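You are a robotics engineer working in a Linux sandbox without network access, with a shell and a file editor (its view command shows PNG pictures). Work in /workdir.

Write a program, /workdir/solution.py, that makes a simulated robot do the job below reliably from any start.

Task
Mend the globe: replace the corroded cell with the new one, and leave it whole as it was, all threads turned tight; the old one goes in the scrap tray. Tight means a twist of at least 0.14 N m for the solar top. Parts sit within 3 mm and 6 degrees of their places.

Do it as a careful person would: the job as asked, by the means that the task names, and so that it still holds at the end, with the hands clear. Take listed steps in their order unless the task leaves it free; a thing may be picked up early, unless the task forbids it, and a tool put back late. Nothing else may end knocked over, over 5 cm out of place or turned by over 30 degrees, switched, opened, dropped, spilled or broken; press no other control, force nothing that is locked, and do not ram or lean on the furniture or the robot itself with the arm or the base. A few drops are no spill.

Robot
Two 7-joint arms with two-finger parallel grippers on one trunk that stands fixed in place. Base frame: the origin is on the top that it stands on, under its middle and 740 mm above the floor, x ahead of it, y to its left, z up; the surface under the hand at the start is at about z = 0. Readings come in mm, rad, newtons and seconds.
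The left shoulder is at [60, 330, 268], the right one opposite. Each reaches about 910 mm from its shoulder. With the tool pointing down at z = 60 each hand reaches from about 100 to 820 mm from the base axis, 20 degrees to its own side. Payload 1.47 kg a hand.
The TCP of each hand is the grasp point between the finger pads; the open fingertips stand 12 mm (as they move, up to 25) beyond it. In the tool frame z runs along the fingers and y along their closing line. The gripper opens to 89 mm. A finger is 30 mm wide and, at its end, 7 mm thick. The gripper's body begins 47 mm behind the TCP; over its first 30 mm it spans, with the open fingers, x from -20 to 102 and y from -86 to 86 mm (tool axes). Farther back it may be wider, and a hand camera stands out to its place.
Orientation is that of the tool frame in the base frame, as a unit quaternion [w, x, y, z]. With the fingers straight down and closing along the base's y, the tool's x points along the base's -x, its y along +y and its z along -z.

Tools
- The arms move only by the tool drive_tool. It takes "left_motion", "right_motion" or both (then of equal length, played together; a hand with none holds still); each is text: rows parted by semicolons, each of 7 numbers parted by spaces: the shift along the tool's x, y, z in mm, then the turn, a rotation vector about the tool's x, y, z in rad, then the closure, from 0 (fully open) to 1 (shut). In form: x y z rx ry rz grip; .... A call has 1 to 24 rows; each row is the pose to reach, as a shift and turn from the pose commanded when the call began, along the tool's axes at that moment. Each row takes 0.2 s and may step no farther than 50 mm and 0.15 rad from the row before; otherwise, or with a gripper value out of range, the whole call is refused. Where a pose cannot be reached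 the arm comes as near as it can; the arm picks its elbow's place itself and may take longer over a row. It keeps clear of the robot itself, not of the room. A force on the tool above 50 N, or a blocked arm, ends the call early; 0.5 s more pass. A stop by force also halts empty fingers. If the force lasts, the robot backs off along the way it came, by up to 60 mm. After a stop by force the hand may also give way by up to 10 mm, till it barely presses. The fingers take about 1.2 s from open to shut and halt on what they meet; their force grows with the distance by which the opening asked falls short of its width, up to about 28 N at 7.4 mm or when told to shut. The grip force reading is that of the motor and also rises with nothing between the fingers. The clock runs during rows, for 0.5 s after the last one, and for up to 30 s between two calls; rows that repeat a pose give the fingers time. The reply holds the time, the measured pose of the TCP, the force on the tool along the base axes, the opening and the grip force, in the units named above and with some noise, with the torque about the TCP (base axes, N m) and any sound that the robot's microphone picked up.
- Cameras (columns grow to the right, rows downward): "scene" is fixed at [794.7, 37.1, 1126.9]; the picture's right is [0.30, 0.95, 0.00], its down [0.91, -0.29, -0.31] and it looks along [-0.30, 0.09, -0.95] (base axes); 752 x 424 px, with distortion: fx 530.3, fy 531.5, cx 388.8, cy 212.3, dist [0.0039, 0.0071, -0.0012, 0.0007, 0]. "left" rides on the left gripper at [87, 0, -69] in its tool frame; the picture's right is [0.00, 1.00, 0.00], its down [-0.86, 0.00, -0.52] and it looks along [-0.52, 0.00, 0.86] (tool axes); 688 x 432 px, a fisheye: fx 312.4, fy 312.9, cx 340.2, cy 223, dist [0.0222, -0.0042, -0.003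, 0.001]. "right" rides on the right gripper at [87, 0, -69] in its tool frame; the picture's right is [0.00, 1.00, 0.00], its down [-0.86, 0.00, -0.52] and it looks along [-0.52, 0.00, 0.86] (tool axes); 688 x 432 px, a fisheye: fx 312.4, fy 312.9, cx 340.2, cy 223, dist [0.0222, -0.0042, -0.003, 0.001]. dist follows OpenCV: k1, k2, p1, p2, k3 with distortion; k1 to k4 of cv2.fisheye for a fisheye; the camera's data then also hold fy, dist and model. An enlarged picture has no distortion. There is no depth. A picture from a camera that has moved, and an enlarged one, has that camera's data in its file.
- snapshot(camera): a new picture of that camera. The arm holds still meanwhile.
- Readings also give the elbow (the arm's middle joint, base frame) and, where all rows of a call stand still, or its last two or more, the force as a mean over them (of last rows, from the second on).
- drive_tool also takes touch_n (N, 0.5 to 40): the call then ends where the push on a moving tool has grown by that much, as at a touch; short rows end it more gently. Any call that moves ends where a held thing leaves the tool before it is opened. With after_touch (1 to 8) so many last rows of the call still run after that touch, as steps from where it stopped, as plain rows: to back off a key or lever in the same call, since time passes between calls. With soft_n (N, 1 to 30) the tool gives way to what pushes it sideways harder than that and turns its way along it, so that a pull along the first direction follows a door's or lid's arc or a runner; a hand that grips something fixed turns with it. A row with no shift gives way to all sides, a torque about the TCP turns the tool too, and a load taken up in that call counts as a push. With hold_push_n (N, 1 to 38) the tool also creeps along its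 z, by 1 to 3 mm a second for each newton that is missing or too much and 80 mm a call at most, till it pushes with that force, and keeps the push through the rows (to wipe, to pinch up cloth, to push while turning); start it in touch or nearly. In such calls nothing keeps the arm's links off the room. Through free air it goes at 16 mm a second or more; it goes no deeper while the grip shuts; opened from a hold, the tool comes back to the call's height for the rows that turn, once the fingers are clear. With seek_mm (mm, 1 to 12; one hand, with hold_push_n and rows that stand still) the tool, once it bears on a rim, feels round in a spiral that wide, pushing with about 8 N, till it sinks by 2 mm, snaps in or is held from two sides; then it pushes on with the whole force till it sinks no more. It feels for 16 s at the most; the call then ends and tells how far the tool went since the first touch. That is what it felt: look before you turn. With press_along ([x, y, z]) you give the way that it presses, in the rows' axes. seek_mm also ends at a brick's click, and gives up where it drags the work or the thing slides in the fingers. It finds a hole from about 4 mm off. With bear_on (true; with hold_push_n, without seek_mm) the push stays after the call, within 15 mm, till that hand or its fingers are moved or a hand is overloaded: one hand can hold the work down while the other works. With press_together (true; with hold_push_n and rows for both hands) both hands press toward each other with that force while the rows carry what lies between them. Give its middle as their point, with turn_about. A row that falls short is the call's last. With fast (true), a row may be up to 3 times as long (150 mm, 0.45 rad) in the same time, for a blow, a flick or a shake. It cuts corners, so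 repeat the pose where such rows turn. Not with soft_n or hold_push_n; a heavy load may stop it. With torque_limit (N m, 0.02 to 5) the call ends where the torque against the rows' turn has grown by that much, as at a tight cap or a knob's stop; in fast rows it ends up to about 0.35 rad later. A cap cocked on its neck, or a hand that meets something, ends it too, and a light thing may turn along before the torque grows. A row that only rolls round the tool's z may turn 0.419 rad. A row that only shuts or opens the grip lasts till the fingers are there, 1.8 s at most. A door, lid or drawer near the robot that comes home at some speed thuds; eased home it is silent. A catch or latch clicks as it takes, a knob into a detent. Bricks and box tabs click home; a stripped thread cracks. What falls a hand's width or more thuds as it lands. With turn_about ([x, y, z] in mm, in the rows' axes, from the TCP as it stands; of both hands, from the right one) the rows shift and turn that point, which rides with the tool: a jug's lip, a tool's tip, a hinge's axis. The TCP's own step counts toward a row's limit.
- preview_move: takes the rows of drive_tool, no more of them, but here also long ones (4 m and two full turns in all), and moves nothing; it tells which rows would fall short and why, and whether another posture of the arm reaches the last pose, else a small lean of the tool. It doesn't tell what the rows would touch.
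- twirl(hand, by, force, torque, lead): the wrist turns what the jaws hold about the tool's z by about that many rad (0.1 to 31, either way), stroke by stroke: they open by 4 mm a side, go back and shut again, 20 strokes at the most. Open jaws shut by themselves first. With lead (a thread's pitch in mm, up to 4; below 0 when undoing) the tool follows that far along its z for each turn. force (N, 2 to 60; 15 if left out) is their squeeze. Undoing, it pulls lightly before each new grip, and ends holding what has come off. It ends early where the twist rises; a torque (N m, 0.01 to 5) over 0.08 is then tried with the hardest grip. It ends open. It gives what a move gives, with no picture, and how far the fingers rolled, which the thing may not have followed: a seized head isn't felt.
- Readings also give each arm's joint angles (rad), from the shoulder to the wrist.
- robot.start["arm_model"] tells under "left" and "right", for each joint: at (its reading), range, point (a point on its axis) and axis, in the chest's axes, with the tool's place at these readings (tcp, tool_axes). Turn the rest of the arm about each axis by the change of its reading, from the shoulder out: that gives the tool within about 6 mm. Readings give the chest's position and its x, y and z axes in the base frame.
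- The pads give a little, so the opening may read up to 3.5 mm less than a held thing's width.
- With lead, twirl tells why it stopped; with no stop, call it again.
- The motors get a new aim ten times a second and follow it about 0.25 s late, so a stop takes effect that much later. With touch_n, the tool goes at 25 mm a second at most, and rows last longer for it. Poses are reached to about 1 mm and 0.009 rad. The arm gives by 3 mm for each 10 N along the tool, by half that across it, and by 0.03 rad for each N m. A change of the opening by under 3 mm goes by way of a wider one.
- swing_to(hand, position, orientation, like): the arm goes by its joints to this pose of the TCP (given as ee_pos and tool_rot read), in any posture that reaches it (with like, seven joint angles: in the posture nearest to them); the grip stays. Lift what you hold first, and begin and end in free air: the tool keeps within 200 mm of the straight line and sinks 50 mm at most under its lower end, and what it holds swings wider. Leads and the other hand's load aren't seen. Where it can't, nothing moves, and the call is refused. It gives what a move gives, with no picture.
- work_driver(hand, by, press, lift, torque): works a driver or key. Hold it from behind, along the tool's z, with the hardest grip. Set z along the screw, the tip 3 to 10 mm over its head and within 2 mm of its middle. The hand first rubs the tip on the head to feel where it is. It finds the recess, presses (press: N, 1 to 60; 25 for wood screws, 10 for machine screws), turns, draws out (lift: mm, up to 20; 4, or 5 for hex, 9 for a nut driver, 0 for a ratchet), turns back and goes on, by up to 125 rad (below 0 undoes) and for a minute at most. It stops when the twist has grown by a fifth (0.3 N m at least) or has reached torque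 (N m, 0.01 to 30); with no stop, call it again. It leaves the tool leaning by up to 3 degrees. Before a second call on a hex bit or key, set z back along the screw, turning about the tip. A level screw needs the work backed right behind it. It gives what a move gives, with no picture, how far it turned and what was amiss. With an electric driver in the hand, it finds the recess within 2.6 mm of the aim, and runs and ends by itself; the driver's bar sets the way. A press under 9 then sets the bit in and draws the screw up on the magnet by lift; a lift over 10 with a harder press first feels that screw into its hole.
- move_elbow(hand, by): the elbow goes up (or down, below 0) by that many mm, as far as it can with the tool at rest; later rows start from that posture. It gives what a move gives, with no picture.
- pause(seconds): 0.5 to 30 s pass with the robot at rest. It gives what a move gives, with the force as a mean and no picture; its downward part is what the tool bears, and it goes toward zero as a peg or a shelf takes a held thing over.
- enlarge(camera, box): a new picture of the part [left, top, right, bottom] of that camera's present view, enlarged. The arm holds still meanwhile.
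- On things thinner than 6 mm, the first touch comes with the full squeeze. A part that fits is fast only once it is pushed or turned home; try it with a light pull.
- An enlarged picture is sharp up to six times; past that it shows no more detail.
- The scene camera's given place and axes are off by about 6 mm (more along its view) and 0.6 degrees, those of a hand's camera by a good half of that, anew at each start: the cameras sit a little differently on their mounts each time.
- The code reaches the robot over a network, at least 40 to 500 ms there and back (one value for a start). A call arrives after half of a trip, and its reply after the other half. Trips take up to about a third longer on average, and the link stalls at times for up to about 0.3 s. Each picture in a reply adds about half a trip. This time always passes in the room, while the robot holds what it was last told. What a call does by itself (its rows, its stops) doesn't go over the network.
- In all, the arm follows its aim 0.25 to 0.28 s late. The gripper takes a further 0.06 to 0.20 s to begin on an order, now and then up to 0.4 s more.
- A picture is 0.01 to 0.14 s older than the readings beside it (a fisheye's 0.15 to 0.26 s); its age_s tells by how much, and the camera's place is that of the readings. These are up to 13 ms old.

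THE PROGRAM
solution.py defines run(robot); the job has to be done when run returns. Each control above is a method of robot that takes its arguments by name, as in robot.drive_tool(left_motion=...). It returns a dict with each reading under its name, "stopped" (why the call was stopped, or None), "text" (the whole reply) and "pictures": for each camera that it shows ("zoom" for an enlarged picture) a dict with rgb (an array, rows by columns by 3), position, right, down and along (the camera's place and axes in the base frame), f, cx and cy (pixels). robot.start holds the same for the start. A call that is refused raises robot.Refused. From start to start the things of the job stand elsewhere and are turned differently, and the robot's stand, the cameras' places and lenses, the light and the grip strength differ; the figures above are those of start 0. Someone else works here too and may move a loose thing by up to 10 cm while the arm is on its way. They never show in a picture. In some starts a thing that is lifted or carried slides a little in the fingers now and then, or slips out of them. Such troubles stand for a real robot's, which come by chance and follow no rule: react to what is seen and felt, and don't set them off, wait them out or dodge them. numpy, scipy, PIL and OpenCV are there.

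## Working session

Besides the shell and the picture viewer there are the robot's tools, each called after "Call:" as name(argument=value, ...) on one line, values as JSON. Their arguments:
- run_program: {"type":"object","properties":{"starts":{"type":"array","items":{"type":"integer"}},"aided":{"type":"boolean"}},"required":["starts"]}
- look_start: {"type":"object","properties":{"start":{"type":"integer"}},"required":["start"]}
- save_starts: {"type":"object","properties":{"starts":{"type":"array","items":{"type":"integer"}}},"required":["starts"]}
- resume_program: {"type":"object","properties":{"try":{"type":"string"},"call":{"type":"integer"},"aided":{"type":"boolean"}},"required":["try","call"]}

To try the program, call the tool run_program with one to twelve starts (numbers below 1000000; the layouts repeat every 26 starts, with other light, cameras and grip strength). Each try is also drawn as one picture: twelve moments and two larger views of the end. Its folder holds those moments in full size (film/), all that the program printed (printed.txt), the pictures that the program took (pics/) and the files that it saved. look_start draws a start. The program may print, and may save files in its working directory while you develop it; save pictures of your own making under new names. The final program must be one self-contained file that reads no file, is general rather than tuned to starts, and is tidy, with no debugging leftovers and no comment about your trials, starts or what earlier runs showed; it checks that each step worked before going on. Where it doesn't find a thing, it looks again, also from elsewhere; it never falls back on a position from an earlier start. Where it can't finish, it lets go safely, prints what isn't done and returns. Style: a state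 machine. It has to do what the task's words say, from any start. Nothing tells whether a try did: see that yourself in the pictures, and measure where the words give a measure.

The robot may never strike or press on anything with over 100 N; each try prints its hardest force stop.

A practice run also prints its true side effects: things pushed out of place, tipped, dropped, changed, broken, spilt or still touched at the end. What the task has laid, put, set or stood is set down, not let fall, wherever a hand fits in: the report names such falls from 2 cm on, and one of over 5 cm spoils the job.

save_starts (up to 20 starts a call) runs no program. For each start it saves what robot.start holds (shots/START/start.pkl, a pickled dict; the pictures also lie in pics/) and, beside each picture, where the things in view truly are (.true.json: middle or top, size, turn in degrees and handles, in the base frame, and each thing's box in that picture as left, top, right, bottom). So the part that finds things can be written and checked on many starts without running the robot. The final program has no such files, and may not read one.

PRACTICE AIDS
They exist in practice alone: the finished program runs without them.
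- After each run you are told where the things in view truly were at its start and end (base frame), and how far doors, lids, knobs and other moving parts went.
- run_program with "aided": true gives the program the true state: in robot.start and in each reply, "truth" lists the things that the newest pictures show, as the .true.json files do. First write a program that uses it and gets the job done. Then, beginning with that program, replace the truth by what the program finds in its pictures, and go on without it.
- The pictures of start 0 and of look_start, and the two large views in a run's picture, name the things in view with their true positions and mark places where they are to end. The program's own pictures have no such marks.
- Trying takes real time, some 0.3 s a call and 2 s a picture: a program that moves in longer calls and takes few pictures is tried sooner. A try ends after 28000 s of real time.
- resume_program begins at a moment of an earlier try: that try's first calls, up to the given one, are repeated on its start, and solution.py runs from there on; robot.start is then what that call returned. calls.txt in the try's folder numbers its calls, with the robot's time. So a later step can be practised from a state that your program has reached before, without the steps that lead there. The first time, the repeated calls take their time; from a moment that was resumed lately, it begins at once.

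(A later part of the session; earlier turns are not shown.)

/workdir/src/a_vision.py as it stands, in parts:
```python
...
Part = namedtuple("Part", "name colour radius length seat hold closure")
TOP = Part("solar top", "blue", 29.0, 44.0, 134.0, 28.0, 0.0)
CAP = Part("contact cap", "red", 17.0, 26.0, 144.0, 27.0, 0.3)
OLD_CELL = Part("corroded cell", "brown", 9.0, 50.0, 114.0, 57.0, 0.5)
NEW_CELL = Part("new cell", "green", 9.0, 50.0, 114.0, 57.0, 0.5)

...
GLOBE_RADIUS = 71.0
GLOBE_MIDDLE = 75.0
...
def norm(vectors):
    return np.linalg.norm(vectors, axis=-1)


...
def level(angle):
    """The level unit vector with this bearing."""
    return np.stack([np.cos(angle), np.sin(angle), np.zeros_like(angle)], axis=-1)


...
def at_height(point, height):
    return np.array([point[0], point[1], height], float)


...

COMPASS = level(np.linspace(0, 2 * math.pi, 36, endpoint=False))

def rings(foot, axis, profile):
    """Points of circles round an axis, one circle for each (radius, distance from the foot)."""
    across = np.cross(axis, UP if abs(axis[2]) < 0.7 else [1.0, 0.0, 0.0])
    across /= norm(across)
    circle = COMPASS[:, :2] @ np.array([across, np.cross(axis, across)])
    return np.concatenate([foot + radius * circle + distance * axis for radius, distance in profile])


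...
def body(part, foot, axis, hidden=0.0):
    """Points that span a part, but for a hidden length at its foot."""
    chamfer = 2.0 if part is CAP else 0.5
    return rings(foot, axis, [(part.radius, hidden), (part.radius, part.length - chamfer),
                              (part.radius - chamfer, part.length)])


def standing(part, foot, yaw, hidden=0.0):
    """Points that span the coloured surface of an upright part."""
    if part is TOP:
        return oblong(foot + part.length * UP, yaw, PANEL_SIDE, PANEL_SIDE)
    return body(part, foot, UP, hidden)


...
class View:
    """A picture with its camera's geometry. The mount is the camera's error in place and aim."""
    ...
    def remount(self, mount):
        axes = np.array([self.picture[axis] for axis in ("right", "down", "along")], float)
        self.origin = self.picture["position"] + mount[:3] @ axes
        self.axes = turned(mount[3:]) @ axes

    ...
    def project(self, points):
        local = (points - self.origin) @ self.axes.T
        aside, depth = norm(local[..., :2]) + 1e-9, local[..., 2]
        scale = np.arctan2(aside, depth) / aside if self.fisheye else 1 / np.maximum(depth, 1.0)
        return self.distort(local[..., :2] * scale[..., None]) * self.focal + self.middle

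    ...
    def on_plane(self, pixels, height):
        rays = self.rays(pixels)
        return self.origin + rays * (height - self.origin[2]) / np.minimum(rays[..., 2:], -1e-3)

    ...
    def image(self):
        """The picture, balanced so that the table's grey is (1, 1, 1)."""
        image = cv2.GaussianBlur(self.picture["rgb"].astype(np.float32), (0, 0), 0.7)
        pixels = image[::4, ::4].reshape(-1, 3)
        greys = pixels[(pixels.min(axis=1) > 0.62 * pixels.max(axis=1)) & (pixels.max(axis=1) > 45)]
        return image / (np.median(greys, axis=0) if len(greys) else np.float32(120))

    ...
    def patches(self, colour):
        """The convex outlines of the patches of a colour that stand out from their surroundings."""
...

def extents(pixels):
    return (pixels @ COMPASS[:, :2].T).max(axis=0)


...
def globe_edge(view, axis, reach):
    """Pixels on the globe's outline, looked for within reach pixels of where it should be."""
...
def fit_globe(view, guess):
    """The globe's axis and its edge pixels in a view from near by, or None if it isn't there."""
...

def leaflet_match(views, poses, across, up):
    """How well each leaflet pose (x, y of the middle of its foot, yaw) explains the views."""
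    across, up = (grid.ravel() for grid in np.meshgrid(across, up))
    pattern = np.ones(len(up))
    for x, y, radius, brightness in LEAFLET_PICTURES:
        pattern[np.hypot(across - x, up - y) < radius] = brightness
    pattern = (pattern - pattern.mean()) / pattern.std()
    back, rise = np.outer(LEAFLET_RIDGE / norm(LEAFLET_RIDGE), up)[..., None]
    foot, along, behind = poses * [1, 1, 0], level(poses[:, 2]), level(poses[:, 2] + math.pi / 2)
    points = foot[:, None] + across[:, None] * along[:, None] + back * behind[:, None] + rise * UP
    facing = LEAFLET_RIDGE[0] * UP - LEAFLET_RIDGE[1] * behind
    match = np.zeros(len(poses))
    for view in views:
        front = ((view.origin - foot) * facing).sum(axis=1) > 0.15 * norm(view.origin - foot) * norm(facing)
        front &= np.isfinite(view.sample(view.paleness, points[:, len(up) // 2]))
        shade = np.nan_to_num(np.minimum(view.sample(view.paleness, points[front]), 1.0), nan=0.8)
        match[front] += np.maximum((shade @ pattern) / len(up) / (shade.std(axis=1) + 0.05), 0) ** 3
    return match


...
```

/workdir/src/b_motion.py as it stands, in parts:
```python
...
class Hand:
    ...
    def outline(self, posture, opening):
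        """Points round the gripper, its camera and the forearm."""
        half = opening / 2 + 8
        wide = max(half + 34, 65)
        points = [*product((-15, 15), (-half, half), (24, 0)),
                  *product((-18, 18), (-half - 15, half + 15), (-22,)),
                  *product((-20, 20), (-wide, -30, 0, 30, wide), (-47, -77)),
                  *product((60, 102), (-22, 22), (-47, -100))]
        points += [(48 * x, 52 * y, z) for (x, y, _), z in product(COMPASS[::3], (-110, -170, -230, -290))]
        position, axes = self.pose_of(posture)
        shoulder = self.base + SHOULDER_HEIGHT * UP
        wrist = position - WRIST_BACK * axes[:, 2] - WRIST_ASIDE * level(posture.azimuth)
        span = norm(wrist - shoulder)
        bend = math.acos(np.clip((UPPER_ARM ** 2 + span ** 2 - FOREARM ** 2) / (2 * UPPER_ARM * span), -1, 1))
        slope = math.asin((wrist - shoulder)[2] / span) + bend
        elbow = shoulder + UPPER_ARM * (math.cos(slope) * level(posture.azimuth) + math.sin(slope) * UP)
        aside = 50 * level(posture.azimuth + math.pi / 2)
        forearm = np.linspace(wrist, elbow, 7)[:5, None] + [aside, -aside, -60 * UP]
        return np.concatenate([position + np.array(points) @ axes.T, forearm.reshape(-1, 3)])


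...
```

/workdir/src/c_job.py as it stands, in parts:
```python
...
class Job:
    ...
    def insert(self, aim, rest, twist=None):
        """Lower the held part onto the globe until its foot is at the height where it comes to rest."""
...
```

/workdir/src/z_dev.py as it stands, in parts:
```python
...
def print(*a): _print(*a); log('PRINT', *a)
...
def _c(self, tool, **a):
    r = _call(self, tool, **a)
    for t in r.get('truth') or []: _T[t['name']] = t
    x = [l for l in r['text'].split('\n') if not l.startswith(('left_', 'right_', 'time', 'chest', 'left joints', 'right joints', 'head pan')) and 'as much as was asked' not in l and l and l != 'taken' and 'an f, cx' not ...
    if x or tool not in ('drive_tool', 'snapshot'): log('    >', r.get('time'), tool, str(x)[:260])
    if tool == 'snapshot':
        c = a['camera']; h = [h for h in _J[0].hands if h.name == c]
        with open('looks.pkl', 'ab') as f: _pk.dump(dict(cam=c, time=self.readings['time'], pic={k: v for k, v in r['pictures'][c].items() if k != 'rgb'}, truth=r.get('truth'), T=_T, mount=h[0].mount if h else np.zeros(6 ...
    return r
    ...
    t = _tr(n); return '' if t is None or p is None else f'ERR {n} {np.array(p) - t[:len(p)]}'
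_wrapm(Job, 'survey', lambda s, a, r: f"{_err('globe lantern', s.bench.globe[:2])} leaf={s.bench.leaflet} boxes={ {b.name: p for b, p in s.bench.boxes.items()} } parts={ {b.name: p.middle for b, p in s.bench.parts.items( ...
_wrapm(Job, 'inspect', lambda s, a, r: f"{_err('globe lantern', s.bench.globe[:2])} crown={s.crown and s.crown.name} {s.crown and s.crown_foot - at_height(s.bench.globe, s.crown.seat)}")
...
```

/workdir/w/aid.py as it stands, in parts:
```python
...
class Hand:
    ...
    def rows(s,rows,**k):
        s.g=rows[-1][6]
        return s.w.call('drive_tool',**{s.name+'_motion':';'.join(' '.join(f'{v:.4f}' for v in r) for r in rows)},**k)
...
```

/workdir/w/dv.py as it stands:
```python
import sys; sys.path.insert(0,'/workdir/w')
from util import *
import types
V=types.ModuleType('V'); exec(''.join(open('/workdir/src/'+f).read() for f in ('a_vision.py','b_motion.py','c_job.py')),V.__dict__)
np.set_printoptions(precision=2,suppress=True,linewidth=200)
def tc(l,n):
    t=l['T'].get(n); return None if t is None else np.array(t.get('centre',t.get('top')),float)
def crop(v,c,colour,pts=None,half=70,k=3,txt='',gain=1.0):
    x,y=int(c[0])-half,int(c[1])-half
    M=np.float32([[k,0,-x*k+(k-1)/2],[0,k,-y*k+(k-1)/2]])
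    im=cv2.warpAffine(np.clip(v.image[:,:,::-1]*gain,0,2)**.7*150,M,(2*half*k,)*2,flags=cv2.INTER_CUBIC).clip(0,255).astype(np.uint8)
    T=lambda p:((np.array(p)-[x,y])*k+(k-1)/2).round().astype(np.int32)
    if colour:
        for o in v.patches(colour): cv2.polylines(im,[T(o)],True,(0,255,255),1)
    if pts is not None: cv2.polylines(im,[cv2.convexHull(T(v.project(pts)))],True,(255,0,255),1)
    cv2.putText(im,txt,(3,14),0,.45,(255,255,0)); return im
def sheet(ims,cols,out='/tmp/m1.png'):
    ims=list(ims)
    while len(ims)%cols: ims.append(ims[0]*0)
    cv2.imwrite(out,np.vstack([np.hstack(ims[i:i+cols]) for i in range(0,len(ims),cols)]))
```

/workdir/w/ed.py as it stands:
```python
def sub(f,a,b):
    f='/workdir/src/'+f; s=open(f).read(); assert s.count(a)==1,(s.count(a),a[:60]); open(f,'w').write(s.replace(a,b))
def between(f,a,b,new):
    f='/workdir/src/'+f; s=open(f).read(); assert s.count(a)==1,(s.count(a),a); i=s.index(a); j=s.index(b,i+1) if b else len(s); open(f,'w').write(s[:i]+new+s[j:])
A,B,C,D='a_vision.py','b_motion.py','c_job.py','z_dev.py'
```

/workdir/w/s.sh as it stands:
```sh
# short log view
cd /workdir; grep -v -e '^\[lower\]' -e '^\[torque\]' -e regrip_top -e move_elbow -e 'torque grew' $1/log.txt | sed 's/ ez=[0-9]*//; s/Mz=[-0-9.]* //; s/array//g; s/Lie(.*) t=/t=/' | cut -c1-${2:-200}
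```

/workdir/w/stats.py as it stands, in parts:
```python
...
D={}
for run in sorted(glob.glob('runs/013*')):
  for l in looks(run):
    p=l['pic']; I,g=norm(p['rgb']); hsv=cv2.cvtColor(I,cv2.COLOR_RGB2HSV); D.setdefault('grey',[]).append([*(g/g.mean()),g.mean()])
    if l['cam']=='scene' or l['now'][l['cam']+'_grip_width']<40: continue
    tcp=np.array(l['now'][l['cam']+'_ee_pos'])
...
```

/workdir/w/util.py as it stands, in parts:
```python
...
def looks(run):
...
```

```bash
cd /workdir && sed -i "s/if x or tool not in ('drive_tool', 'snapshot'):/if x or tool not in ('drive_tool', 'snapshot', 'pause'):/" src/z_dev.py && sed -i 's/-e move_elbow/-e move_elbow -e "pause \\[\\]"/' w/s.sh && python - <<'E'
import sys; sys.path.insert(0,'w')
from dv import *
ims=[]
for run,idx in (('runs/015_start16',(3,4,5,6,7,8,9,10)),('runs/015_start17',(3,4,5,6))):
    L=looks(run)
    for i in idx:
        l=L[i]; v=V.View(l['pic'],l['mount']); c=tc(l,'globe lantern'); e=V.globe_edge(v,c,10)
        cc=v.project(V.at_height(c,75)); im=crop(v,cc,None,half=150,k=1.5,txt=f"{i} {len(e)}") if 0 else None
        half=150;k=1.5;x,y=cc-half
        im=cv2.warpAffine(np.clip(v.image[:,:,::-1],0,2)**.7*150,np.float32([[k,0,-x*k],[0,k,-y*k]]),(450,450)).clip(0,255).astype(np.uint8)
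        f=V.fit_globe(v,c)
        for p in e: cv2.circle(im,((p-[x,y])*k).round().astype(int),2,(0,0,255),-1)
        if f:
            for p in f[1]: cv2.circle(im,((p-[x,y])*k).round().astype(int),1,(0,255,0),-1)
        cv2.putText(im,f"{i} {len(e)} {f and (f[0]-c)[:2].round(1)} {f and len(f[1])}",(3,14),0,.5,(255,255,0)); ims.append(im)
sheet(ims,4)
E
```

```text
(no output)
```

View /tmp/m1.png

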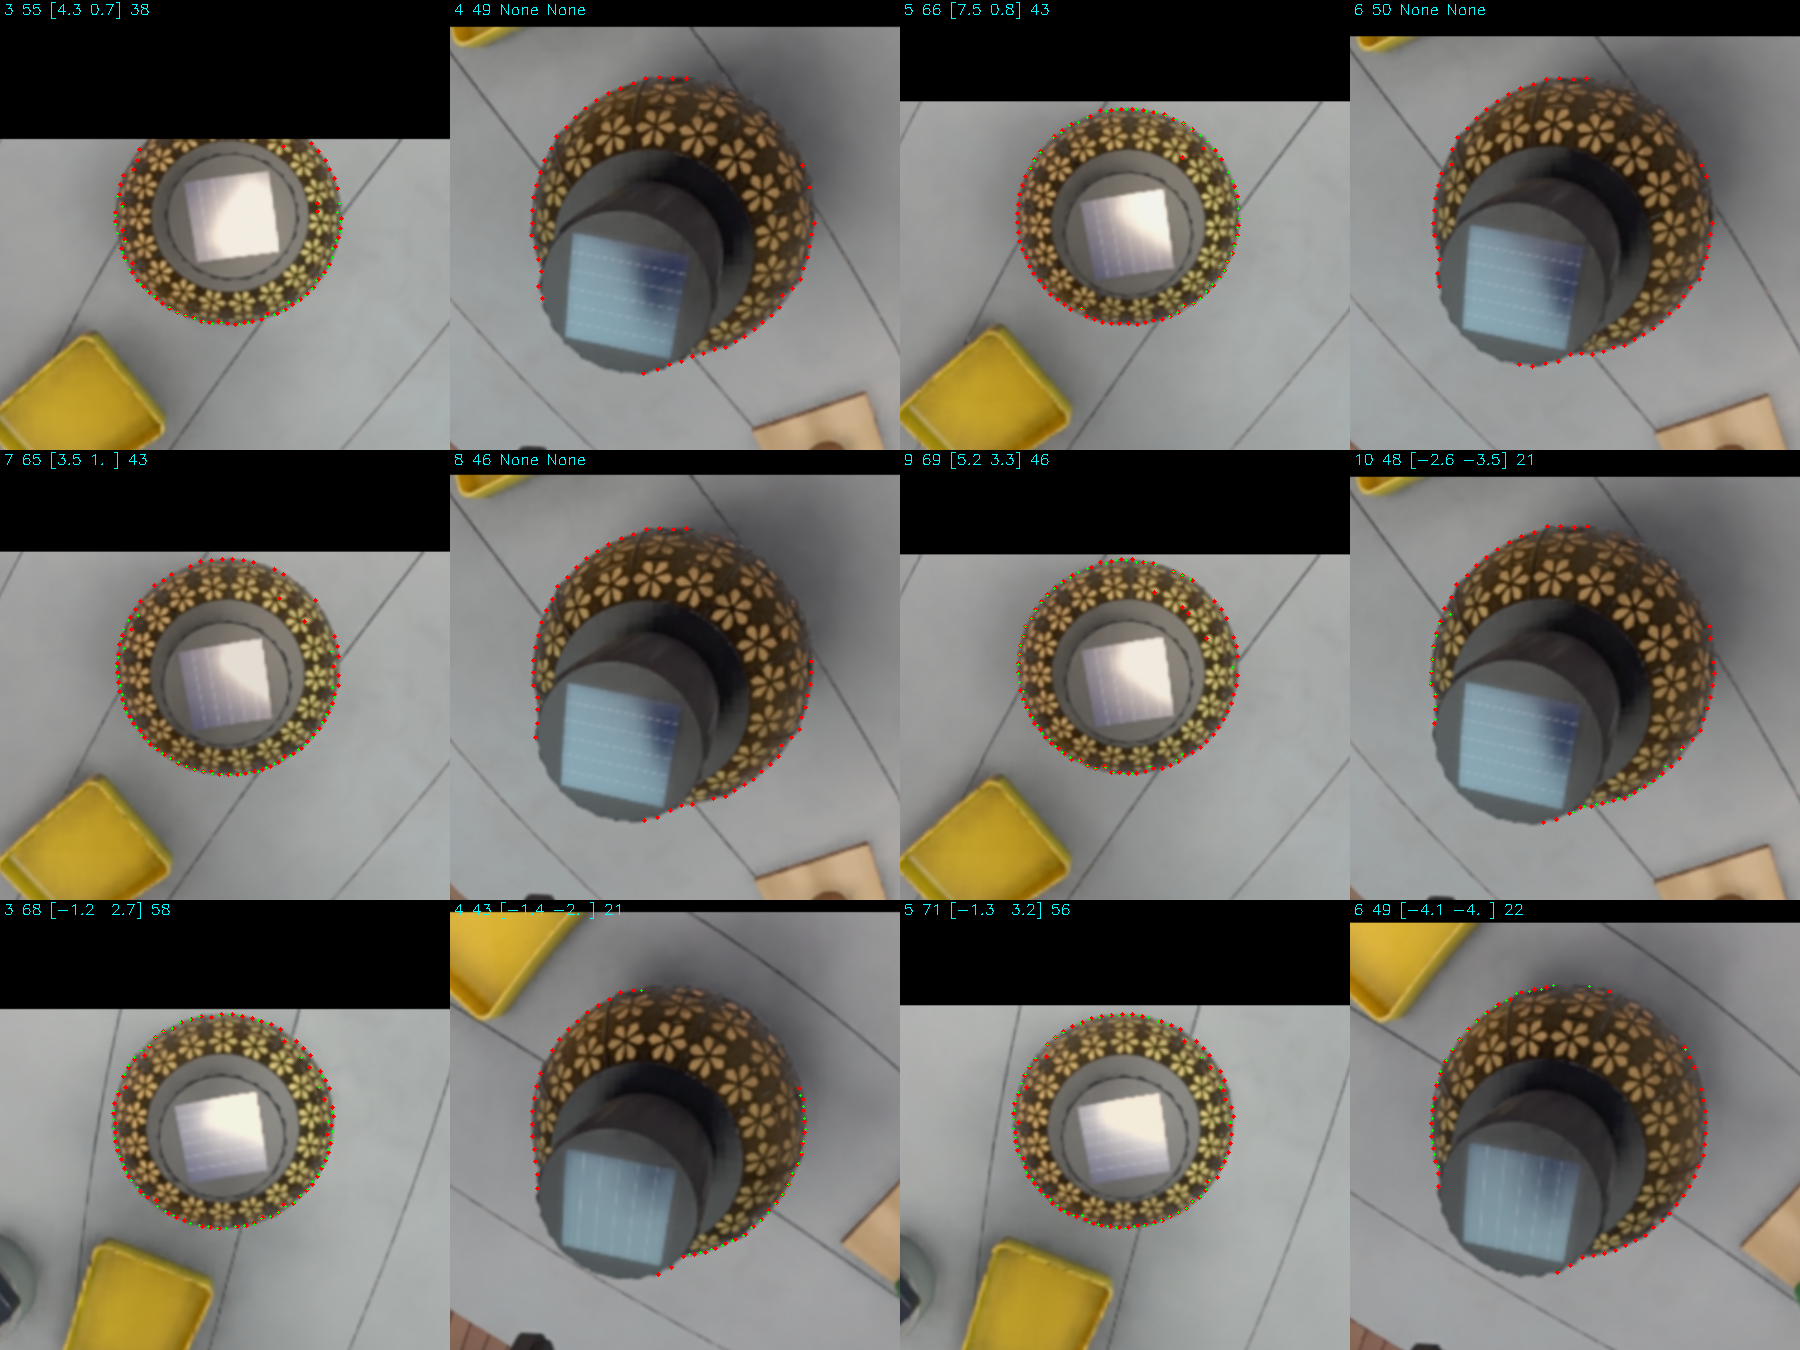

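```bash
cd /workdir && python - <<'E'
import sys; sys.path.insert(0,'w')
from ed import *
sub(A,'COMPASS = level(np.linspace(0, 2 * math.pi, 36, endpoint=False))','COMPASS = level(np.linspace(0, 2 * math.pi, 72, endpoint=False))')
sub(B,'COMPASS[::3]','COMPASS[::6]')
between(A,'def standing(','\n\n# -----','''def globe_rim(view, axis):
    """Points of the circle that bounds the globe's ball in a view."""
    middle = at_height(axis, GLOBE_MIDDLE)
    sight = view.origin - middle
    back = GLOBE_RADIUS ** 2 / max(norm(sight), 1.1 * GLOBE_RADIUS)
    return rings(middle, sight / norm(sight), [(math.sqrt(GLOBE_RADIUS ** 2 - back ** 2), back)])
''')
between(A,'def extents(','def leaflet_match','''# An outline is kept as its extents: how far it reaches in the picture in each of these directions.
SPOKES = COMPASS[:, :2]


def extents(pixels):
    return (pixels @ SPOKES.T).max(axis=0)


def centre_of(outline):
    return (outline.min(axis=0) + outline.max(axis=0)) / 2


def outline_yaw(view, outline, height):
    """The bearing of the long side of an outline, taken as lying at this height."""
    _, sides, angle = cv2.minAreaRect(view.on_plane(outline, height)[:, :2].astype(np.float32))
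    return math.radians(angle if sides[0] > sides[1] else angle + 90)


def trace(view, points, reach):
    """The extents of a dark shape, from edges within reach pixels of these points' outline.

    They are NaN where no such edge shows.
    """
    pixels = view.project(points)
    tips = pixels[np.argmax(pixels @ SPOKES.T, axis=0)]
    steps = np.arange(-reach - 3, reach + 3.1, 0.5)
    lines = (tips[:, None] + steps[:, None] * SPOKES[:, None]).astype(np.float32)
    shades = cv2.remap(view.paleness, lines[..., 0], lines[..., 1], cv2.INTER_LINEAR)
    seen = np.full(len(SPOKES), np.nan)
    for spoke, shade in enumerate(shades):
        inside, outside = shade[:-12], shade[12:]
        at = np.argmax(np.minimum(outside, 0.8) - 2 * inside + shade[8:-4] - shade[4:-8])
        if outside[at] > 0.35 and inside[at] < 0.62 * outside[at]:
            rising = np.maximum.accumulate(shade[at:at + 13])
            seen[spoke] = np.interp((inside[at] + outside[at]) / 2, rising, steps[at:at + 13])
    return seen + extents(pixels)


def outline_gaps(sightings, shape, parameters):
    """By how many pixels a shape reaches beyond the extents seen, in each (view, extents) pair."""
    gaps = np.concatenate([extents(view.project(shape(view, parameters))) - seen for view, seen in sightings])
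    return gaps[np.isfinite(gaps)]


def fit_outline(sightings, shape, guess, slack, noise=1.0):
    """Fit a convex shape to sightings; return its parameters and the median misfit in pixels.

    shape(view, parameters) gives points that span it; slack is how far each parameter may stray.
    """
    guess = np.array(guess, float)

    def residuals(parameters):
        gaps = outline_gaps(sightings, shape, parameters) / noise
        return np.r_[0.4 * np.arcsinh(gaps), (parameters - guess) / slack]

    best = least_squares(residuals, guess, x_scale=slack, max_nfev=40, ftol=1e-4).x
    return best, np.median(np.abs(outline_gaps(sightings, shape, best)))


def fit_dark(views, shape, guess, slack, reaches=(24, 10, 4)):
    """Fit a dark shape to the edges near it; return its parameters and sightings, or None."""
    best = np.array(guess, float)
    for reach in reaches:
        sightings = [(view, trace(view, shape(view, best), reach)) for view in views]
        if min(np.isfinite(seen).sum() for _, seen in sightings) < 15:
            return None
        best, misfit = fit_outline(sightings, shape, best, slack, reach / 5)
    return (best, sightings) if misfit < 1.5 else None


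def fit_mount(sightings, axis):
    """The error of a hand camera's mount that makes all its sightings of the globe agree."""
    def shape(view, parameters):
        view.remount(parameters[2:])
        return globe_rim(view, parameters)

    slack = [20, 20, 4, 4, 4, 0.008, 0.008, 0.008]
    return fit_outline(sightings, shape, np.r_[axis[:2], np.zeros(6)], slack, 0.5)[0][2:]


''')
E
cat > w/ba.py <<'E'
import sys; sys.path.insert(0,'w')
from dv import *
from scipy.optimize import least_squares
UP=V.UP; rows=[]
for run in sorted(glob.glob('runs/013*'))+['runs/015_start%d'%s for s in (0,16,24)]:
  L=looks(run)
  for cam in ('left','right'):
    S=[]; mount=np.zeros(6)
    for it in range(2):
      S=[]
      for l in L:
        if l['cam']!=cam: continue
        v=l.setdefault('v',V.View(l['pic'])); v.remount(mount); tcp=np.array(l['now'][cam+'_ee_pos']); names={t['name'] for t in l['truth']}; free=l['now'][cam+'_grip_width']>40 and not 52<l['now'][cam+'_grip_width']<60
        c=tc(l,'globe lantern')
        if 'globe lantern' in names and np.linalg.norm((c-tcp)[:2])<110 and tcp[2]>205:
            S.append(('globe',v,c,V.trace(v,V.globe_rim(v,c),10 if it==0 else 4)))
        for p in (V.CAP,V.NEW_CELL,V.TOP):
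            if p.name not in names or not free: continue
            c=tc(l,p.name)
            if np.linalg.norm((c-tcp)[:2])>60 or tcp[2]-c[2]<45 or l['T'][p.name]['tilt']>2: continue
            foot=c-p.length/2*UP
            if foot[2]>100 and p is not V.CAP: continue
            foot[2]=min((0,8,144.5),key=lambda z:abs(z-foot[2]))
            pts=V.body(p,foot,UP)
            if p is V.TOP: S.append((p,v,foot,V.trace(v,pts,10 if it==0 else 4))); continue
            e=v.project(pts); o=[o for o in v.patches(p.colour) if np.linalg.norm(V.centre_of(o)-V.centre_of(e))<20]
            if o: S.append((p,v,foot,V.extents(np.concatenate(o))+.3))
      if len(S)<8: break
      def gaps(x):
        out=[]
        for k,v,c,seen in S:
            v.remount(x[:6])
            if k=='globe':
                V.GLOBE_MIDDLE,V.GLOBE_RADIUS=x[6:8]; pts=V.globe_rim(v,c); m=0
            else: pts=V.body(k,c,UP); m=x[8+(V.CAP,V.NEW_CELL,V.TOP).index(k)]
            g=V.extents(v.project(pts))+m-seen; out.append(g)
        return out
      def res(x):
        g=np.concatenate(gaps(x)); return np.r_[.4*np.arcsinh(g[np.isfinite(g)]),x[:6]/[4,4,4,.008,.008,.008],x[8:]/2]
      x=least_squares(res,np.r_[mount,75,71,0,0,0],x_scale=[1,1,1,.003,.003,.003,1,1,1,1,1],max_nfev=30).x; mount=x[:6]
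    else:
      g=gaps(x); m=lambda kk:np.nanmedian(np.abs([a for a,s in zip(g,S) if s[0]==kk] or [np.nan]))
      print(run[5:],cam[0],len(S),x[:3],np.degrees(x[3:6]),x[6:8],x[8:],np.array([m(k) for k in('globe',V.CAP,V.NEW_CELL,V.TOP)]),flush=True)
      rows.append((run,cam,x,[(s[0] if s[0]=='globe' else s[0].name,a) for a,s in zip(g,S)]))
    V.GLOBE_MIDDLE,V.GLOBE_RADIUS=75,71
pickle.dump(rows,open('/tmp/ba.pkl','wb'))
for k in ('globe','contact cap','new cell','solar top'):
    print(k,np.nanmedian([a for r in rows for n,a in r[3] if n==k],axis=0)[::3])
E
time python w/ba.py 2>&1 | grep -v -i warn
```

```text
  g=gaps(x); m=lambda kk:np.nanmedian(np.abs([a for a,s in zip(g,S) if s[0]==kk] or [np.nan]))
013_start13 r 20 [-0.36  1.05  4.1 ] [-0.31  0.11  0.29] [70.51 72.78] [0.55 0.   0.07] [0.43 0.63  nan 0.52]
013_start14 l 22 [ 1.06 -0.8  -6.85] [-0.24 -0.13 -0.06] [72.   72.07] [ 0.1  -0.81 -0.37] [0.43 0.36 0.56 0.32]
013_start15 l 15 [-0.8   0.95 -1.11] [ 0.47 -0.49 -0.34] [72.96 72.19] [ 0.61 -0.73  0.41] [0.53 0.38 1.03 0.62]
013_start16 r 19 [-0.39  1.27  3.87] [-0.15  0.16  0.08] [67.77 75.41] [1.83 0.   2.51] [0.64 0.53  nan 0.37]
013_start17 r 22 [1.86 0.03 0.59] [ 0.04 -0.01  0.15] [70.69 74.4 ] [1.74 0.27 2.57] [0.64 0.46 1.11 0.4 ]
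013_start18 r 19 [-1.18  0.55 -6.53] [-0.14 -0.24 -0.23] [70.82 72.85] [ 0.64 -0.    0.18] [0.61 0.44  nan 0.59]
013_start20 r 19 [ 0.37  0.15 -2.61] [ 0.33 -0.25 -0.14] [73.3 72.4] [ 0.98 -0.42  1.42] [0.78 0.87 0.56 1.29]
013_start21 r 22 [ 0.33  0.98 -7.98] [-0.16 -0.26 -0.16] [73.52 71.11] [-0.09 -0.75 -1.08] [0.63 0.58 1.18 1.11]
013_start24 r 21 [ 2.83  0.91 -2.02] [-0.43 -0.04 -0.06] [72.9  71.48] [ 0.   -1.01 -0.84] [0.48 0.55 0.33 0.25]
013_start25 r 22 [-0.98 -0.81 -0.51] [ 0.37 -0.28 -0.07] [72.02 71.96] [-0.03 -0.98 -0.71] [0.65 0.47 0.58 0.48]
013_start29 r 19 [ 0.2   1.91 -0.41] [ 0.31  0.28 -0.04] [71.91 71.53] [-0.39  0.   -1.23] [0.8  0.68  nan 0.51]
013_start6 r 12 [-0.08  4.44 -0.29] [0.27 0.29 0.18] [72.12 72.37] [0.64 0.   0.18] [0.44 0.27  nan 0.58]
015_start0 l 18 [-0.77 -0.87 -2.44] [ 0.04 -0.41  0.29] [71.51 72.09] [-0.02 -0.55 -0.4 ] [0.46 0.65 0.36 0.48]
015_start0 r 11 [-1.07 -0.6   0.76] [ 0.12  0.1  -0.35] [72.1  72.23] [0.51 0.   0.  ] [0.6  0.16  nan  nan]
015_start16 r 42 [-1.52  0.29 10.51] [ 0.12 -0.09  0.11] [74.03 71.21] [ 0.01 -0.57 -0.56] [0.73 0.9  0.7  1.52]
015_start24 l 23 [ 3.22 -0.41 -4.13] [-0.19  0.07  0.44] [72.48 71.64] [-0.01  0.   -0.58] [0.35 0.67  nan 0.62]
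015_start24 r 10 [ 2.56  0.09 -2.69] [-0.23 -0.17  0.17] [71.22 72.09] [ 0.   -0.83  0.  ] [0.38  nan 0.51  nan]
globe [ 0.21  0.16 -0.14 -0.01  0.38  0.14  0.04  0.15  0.12 -0.12  0.    0.04  0.02  0.01 -0.15 -0.03  0.06  0.06  0.25  0.3  -0.14 -0.16 -0.2  -0.22]
contact cap [-0.1  -0.35 -0.2  -0.14 -0.14 -0.18  0.13 -0.07 -0.24 -0.01 -0.02 -0.09  0.05  0.35  0.42  0.32  0.1   0.09  0.45 -0.01  0.12  0.35  0.23  0.15]
new cell [-0.59 -0.57 -0.17  0.16  0.06  0.18  0.67  0.05 -0.08 -0.01 -0.29 -0.38 -0.52 -0.02  0.1   0.14  0.54  0.55  0.78  0.34  0.05  0.35  0.01 -0.41]
solar top [-0.09  0.22  0.85  0.64  0.55  0.31  0.25  0.33  0.39  0.55  0.59 -0.03 -0.27 -0.46 -0.38 -0.34 -0.39 -0.23 -0.28 -0.33 -0.38 -0.35 -0.44 -0.84]
real	1m9.804s
user	1m33.342s
sys	0m1.104s
```

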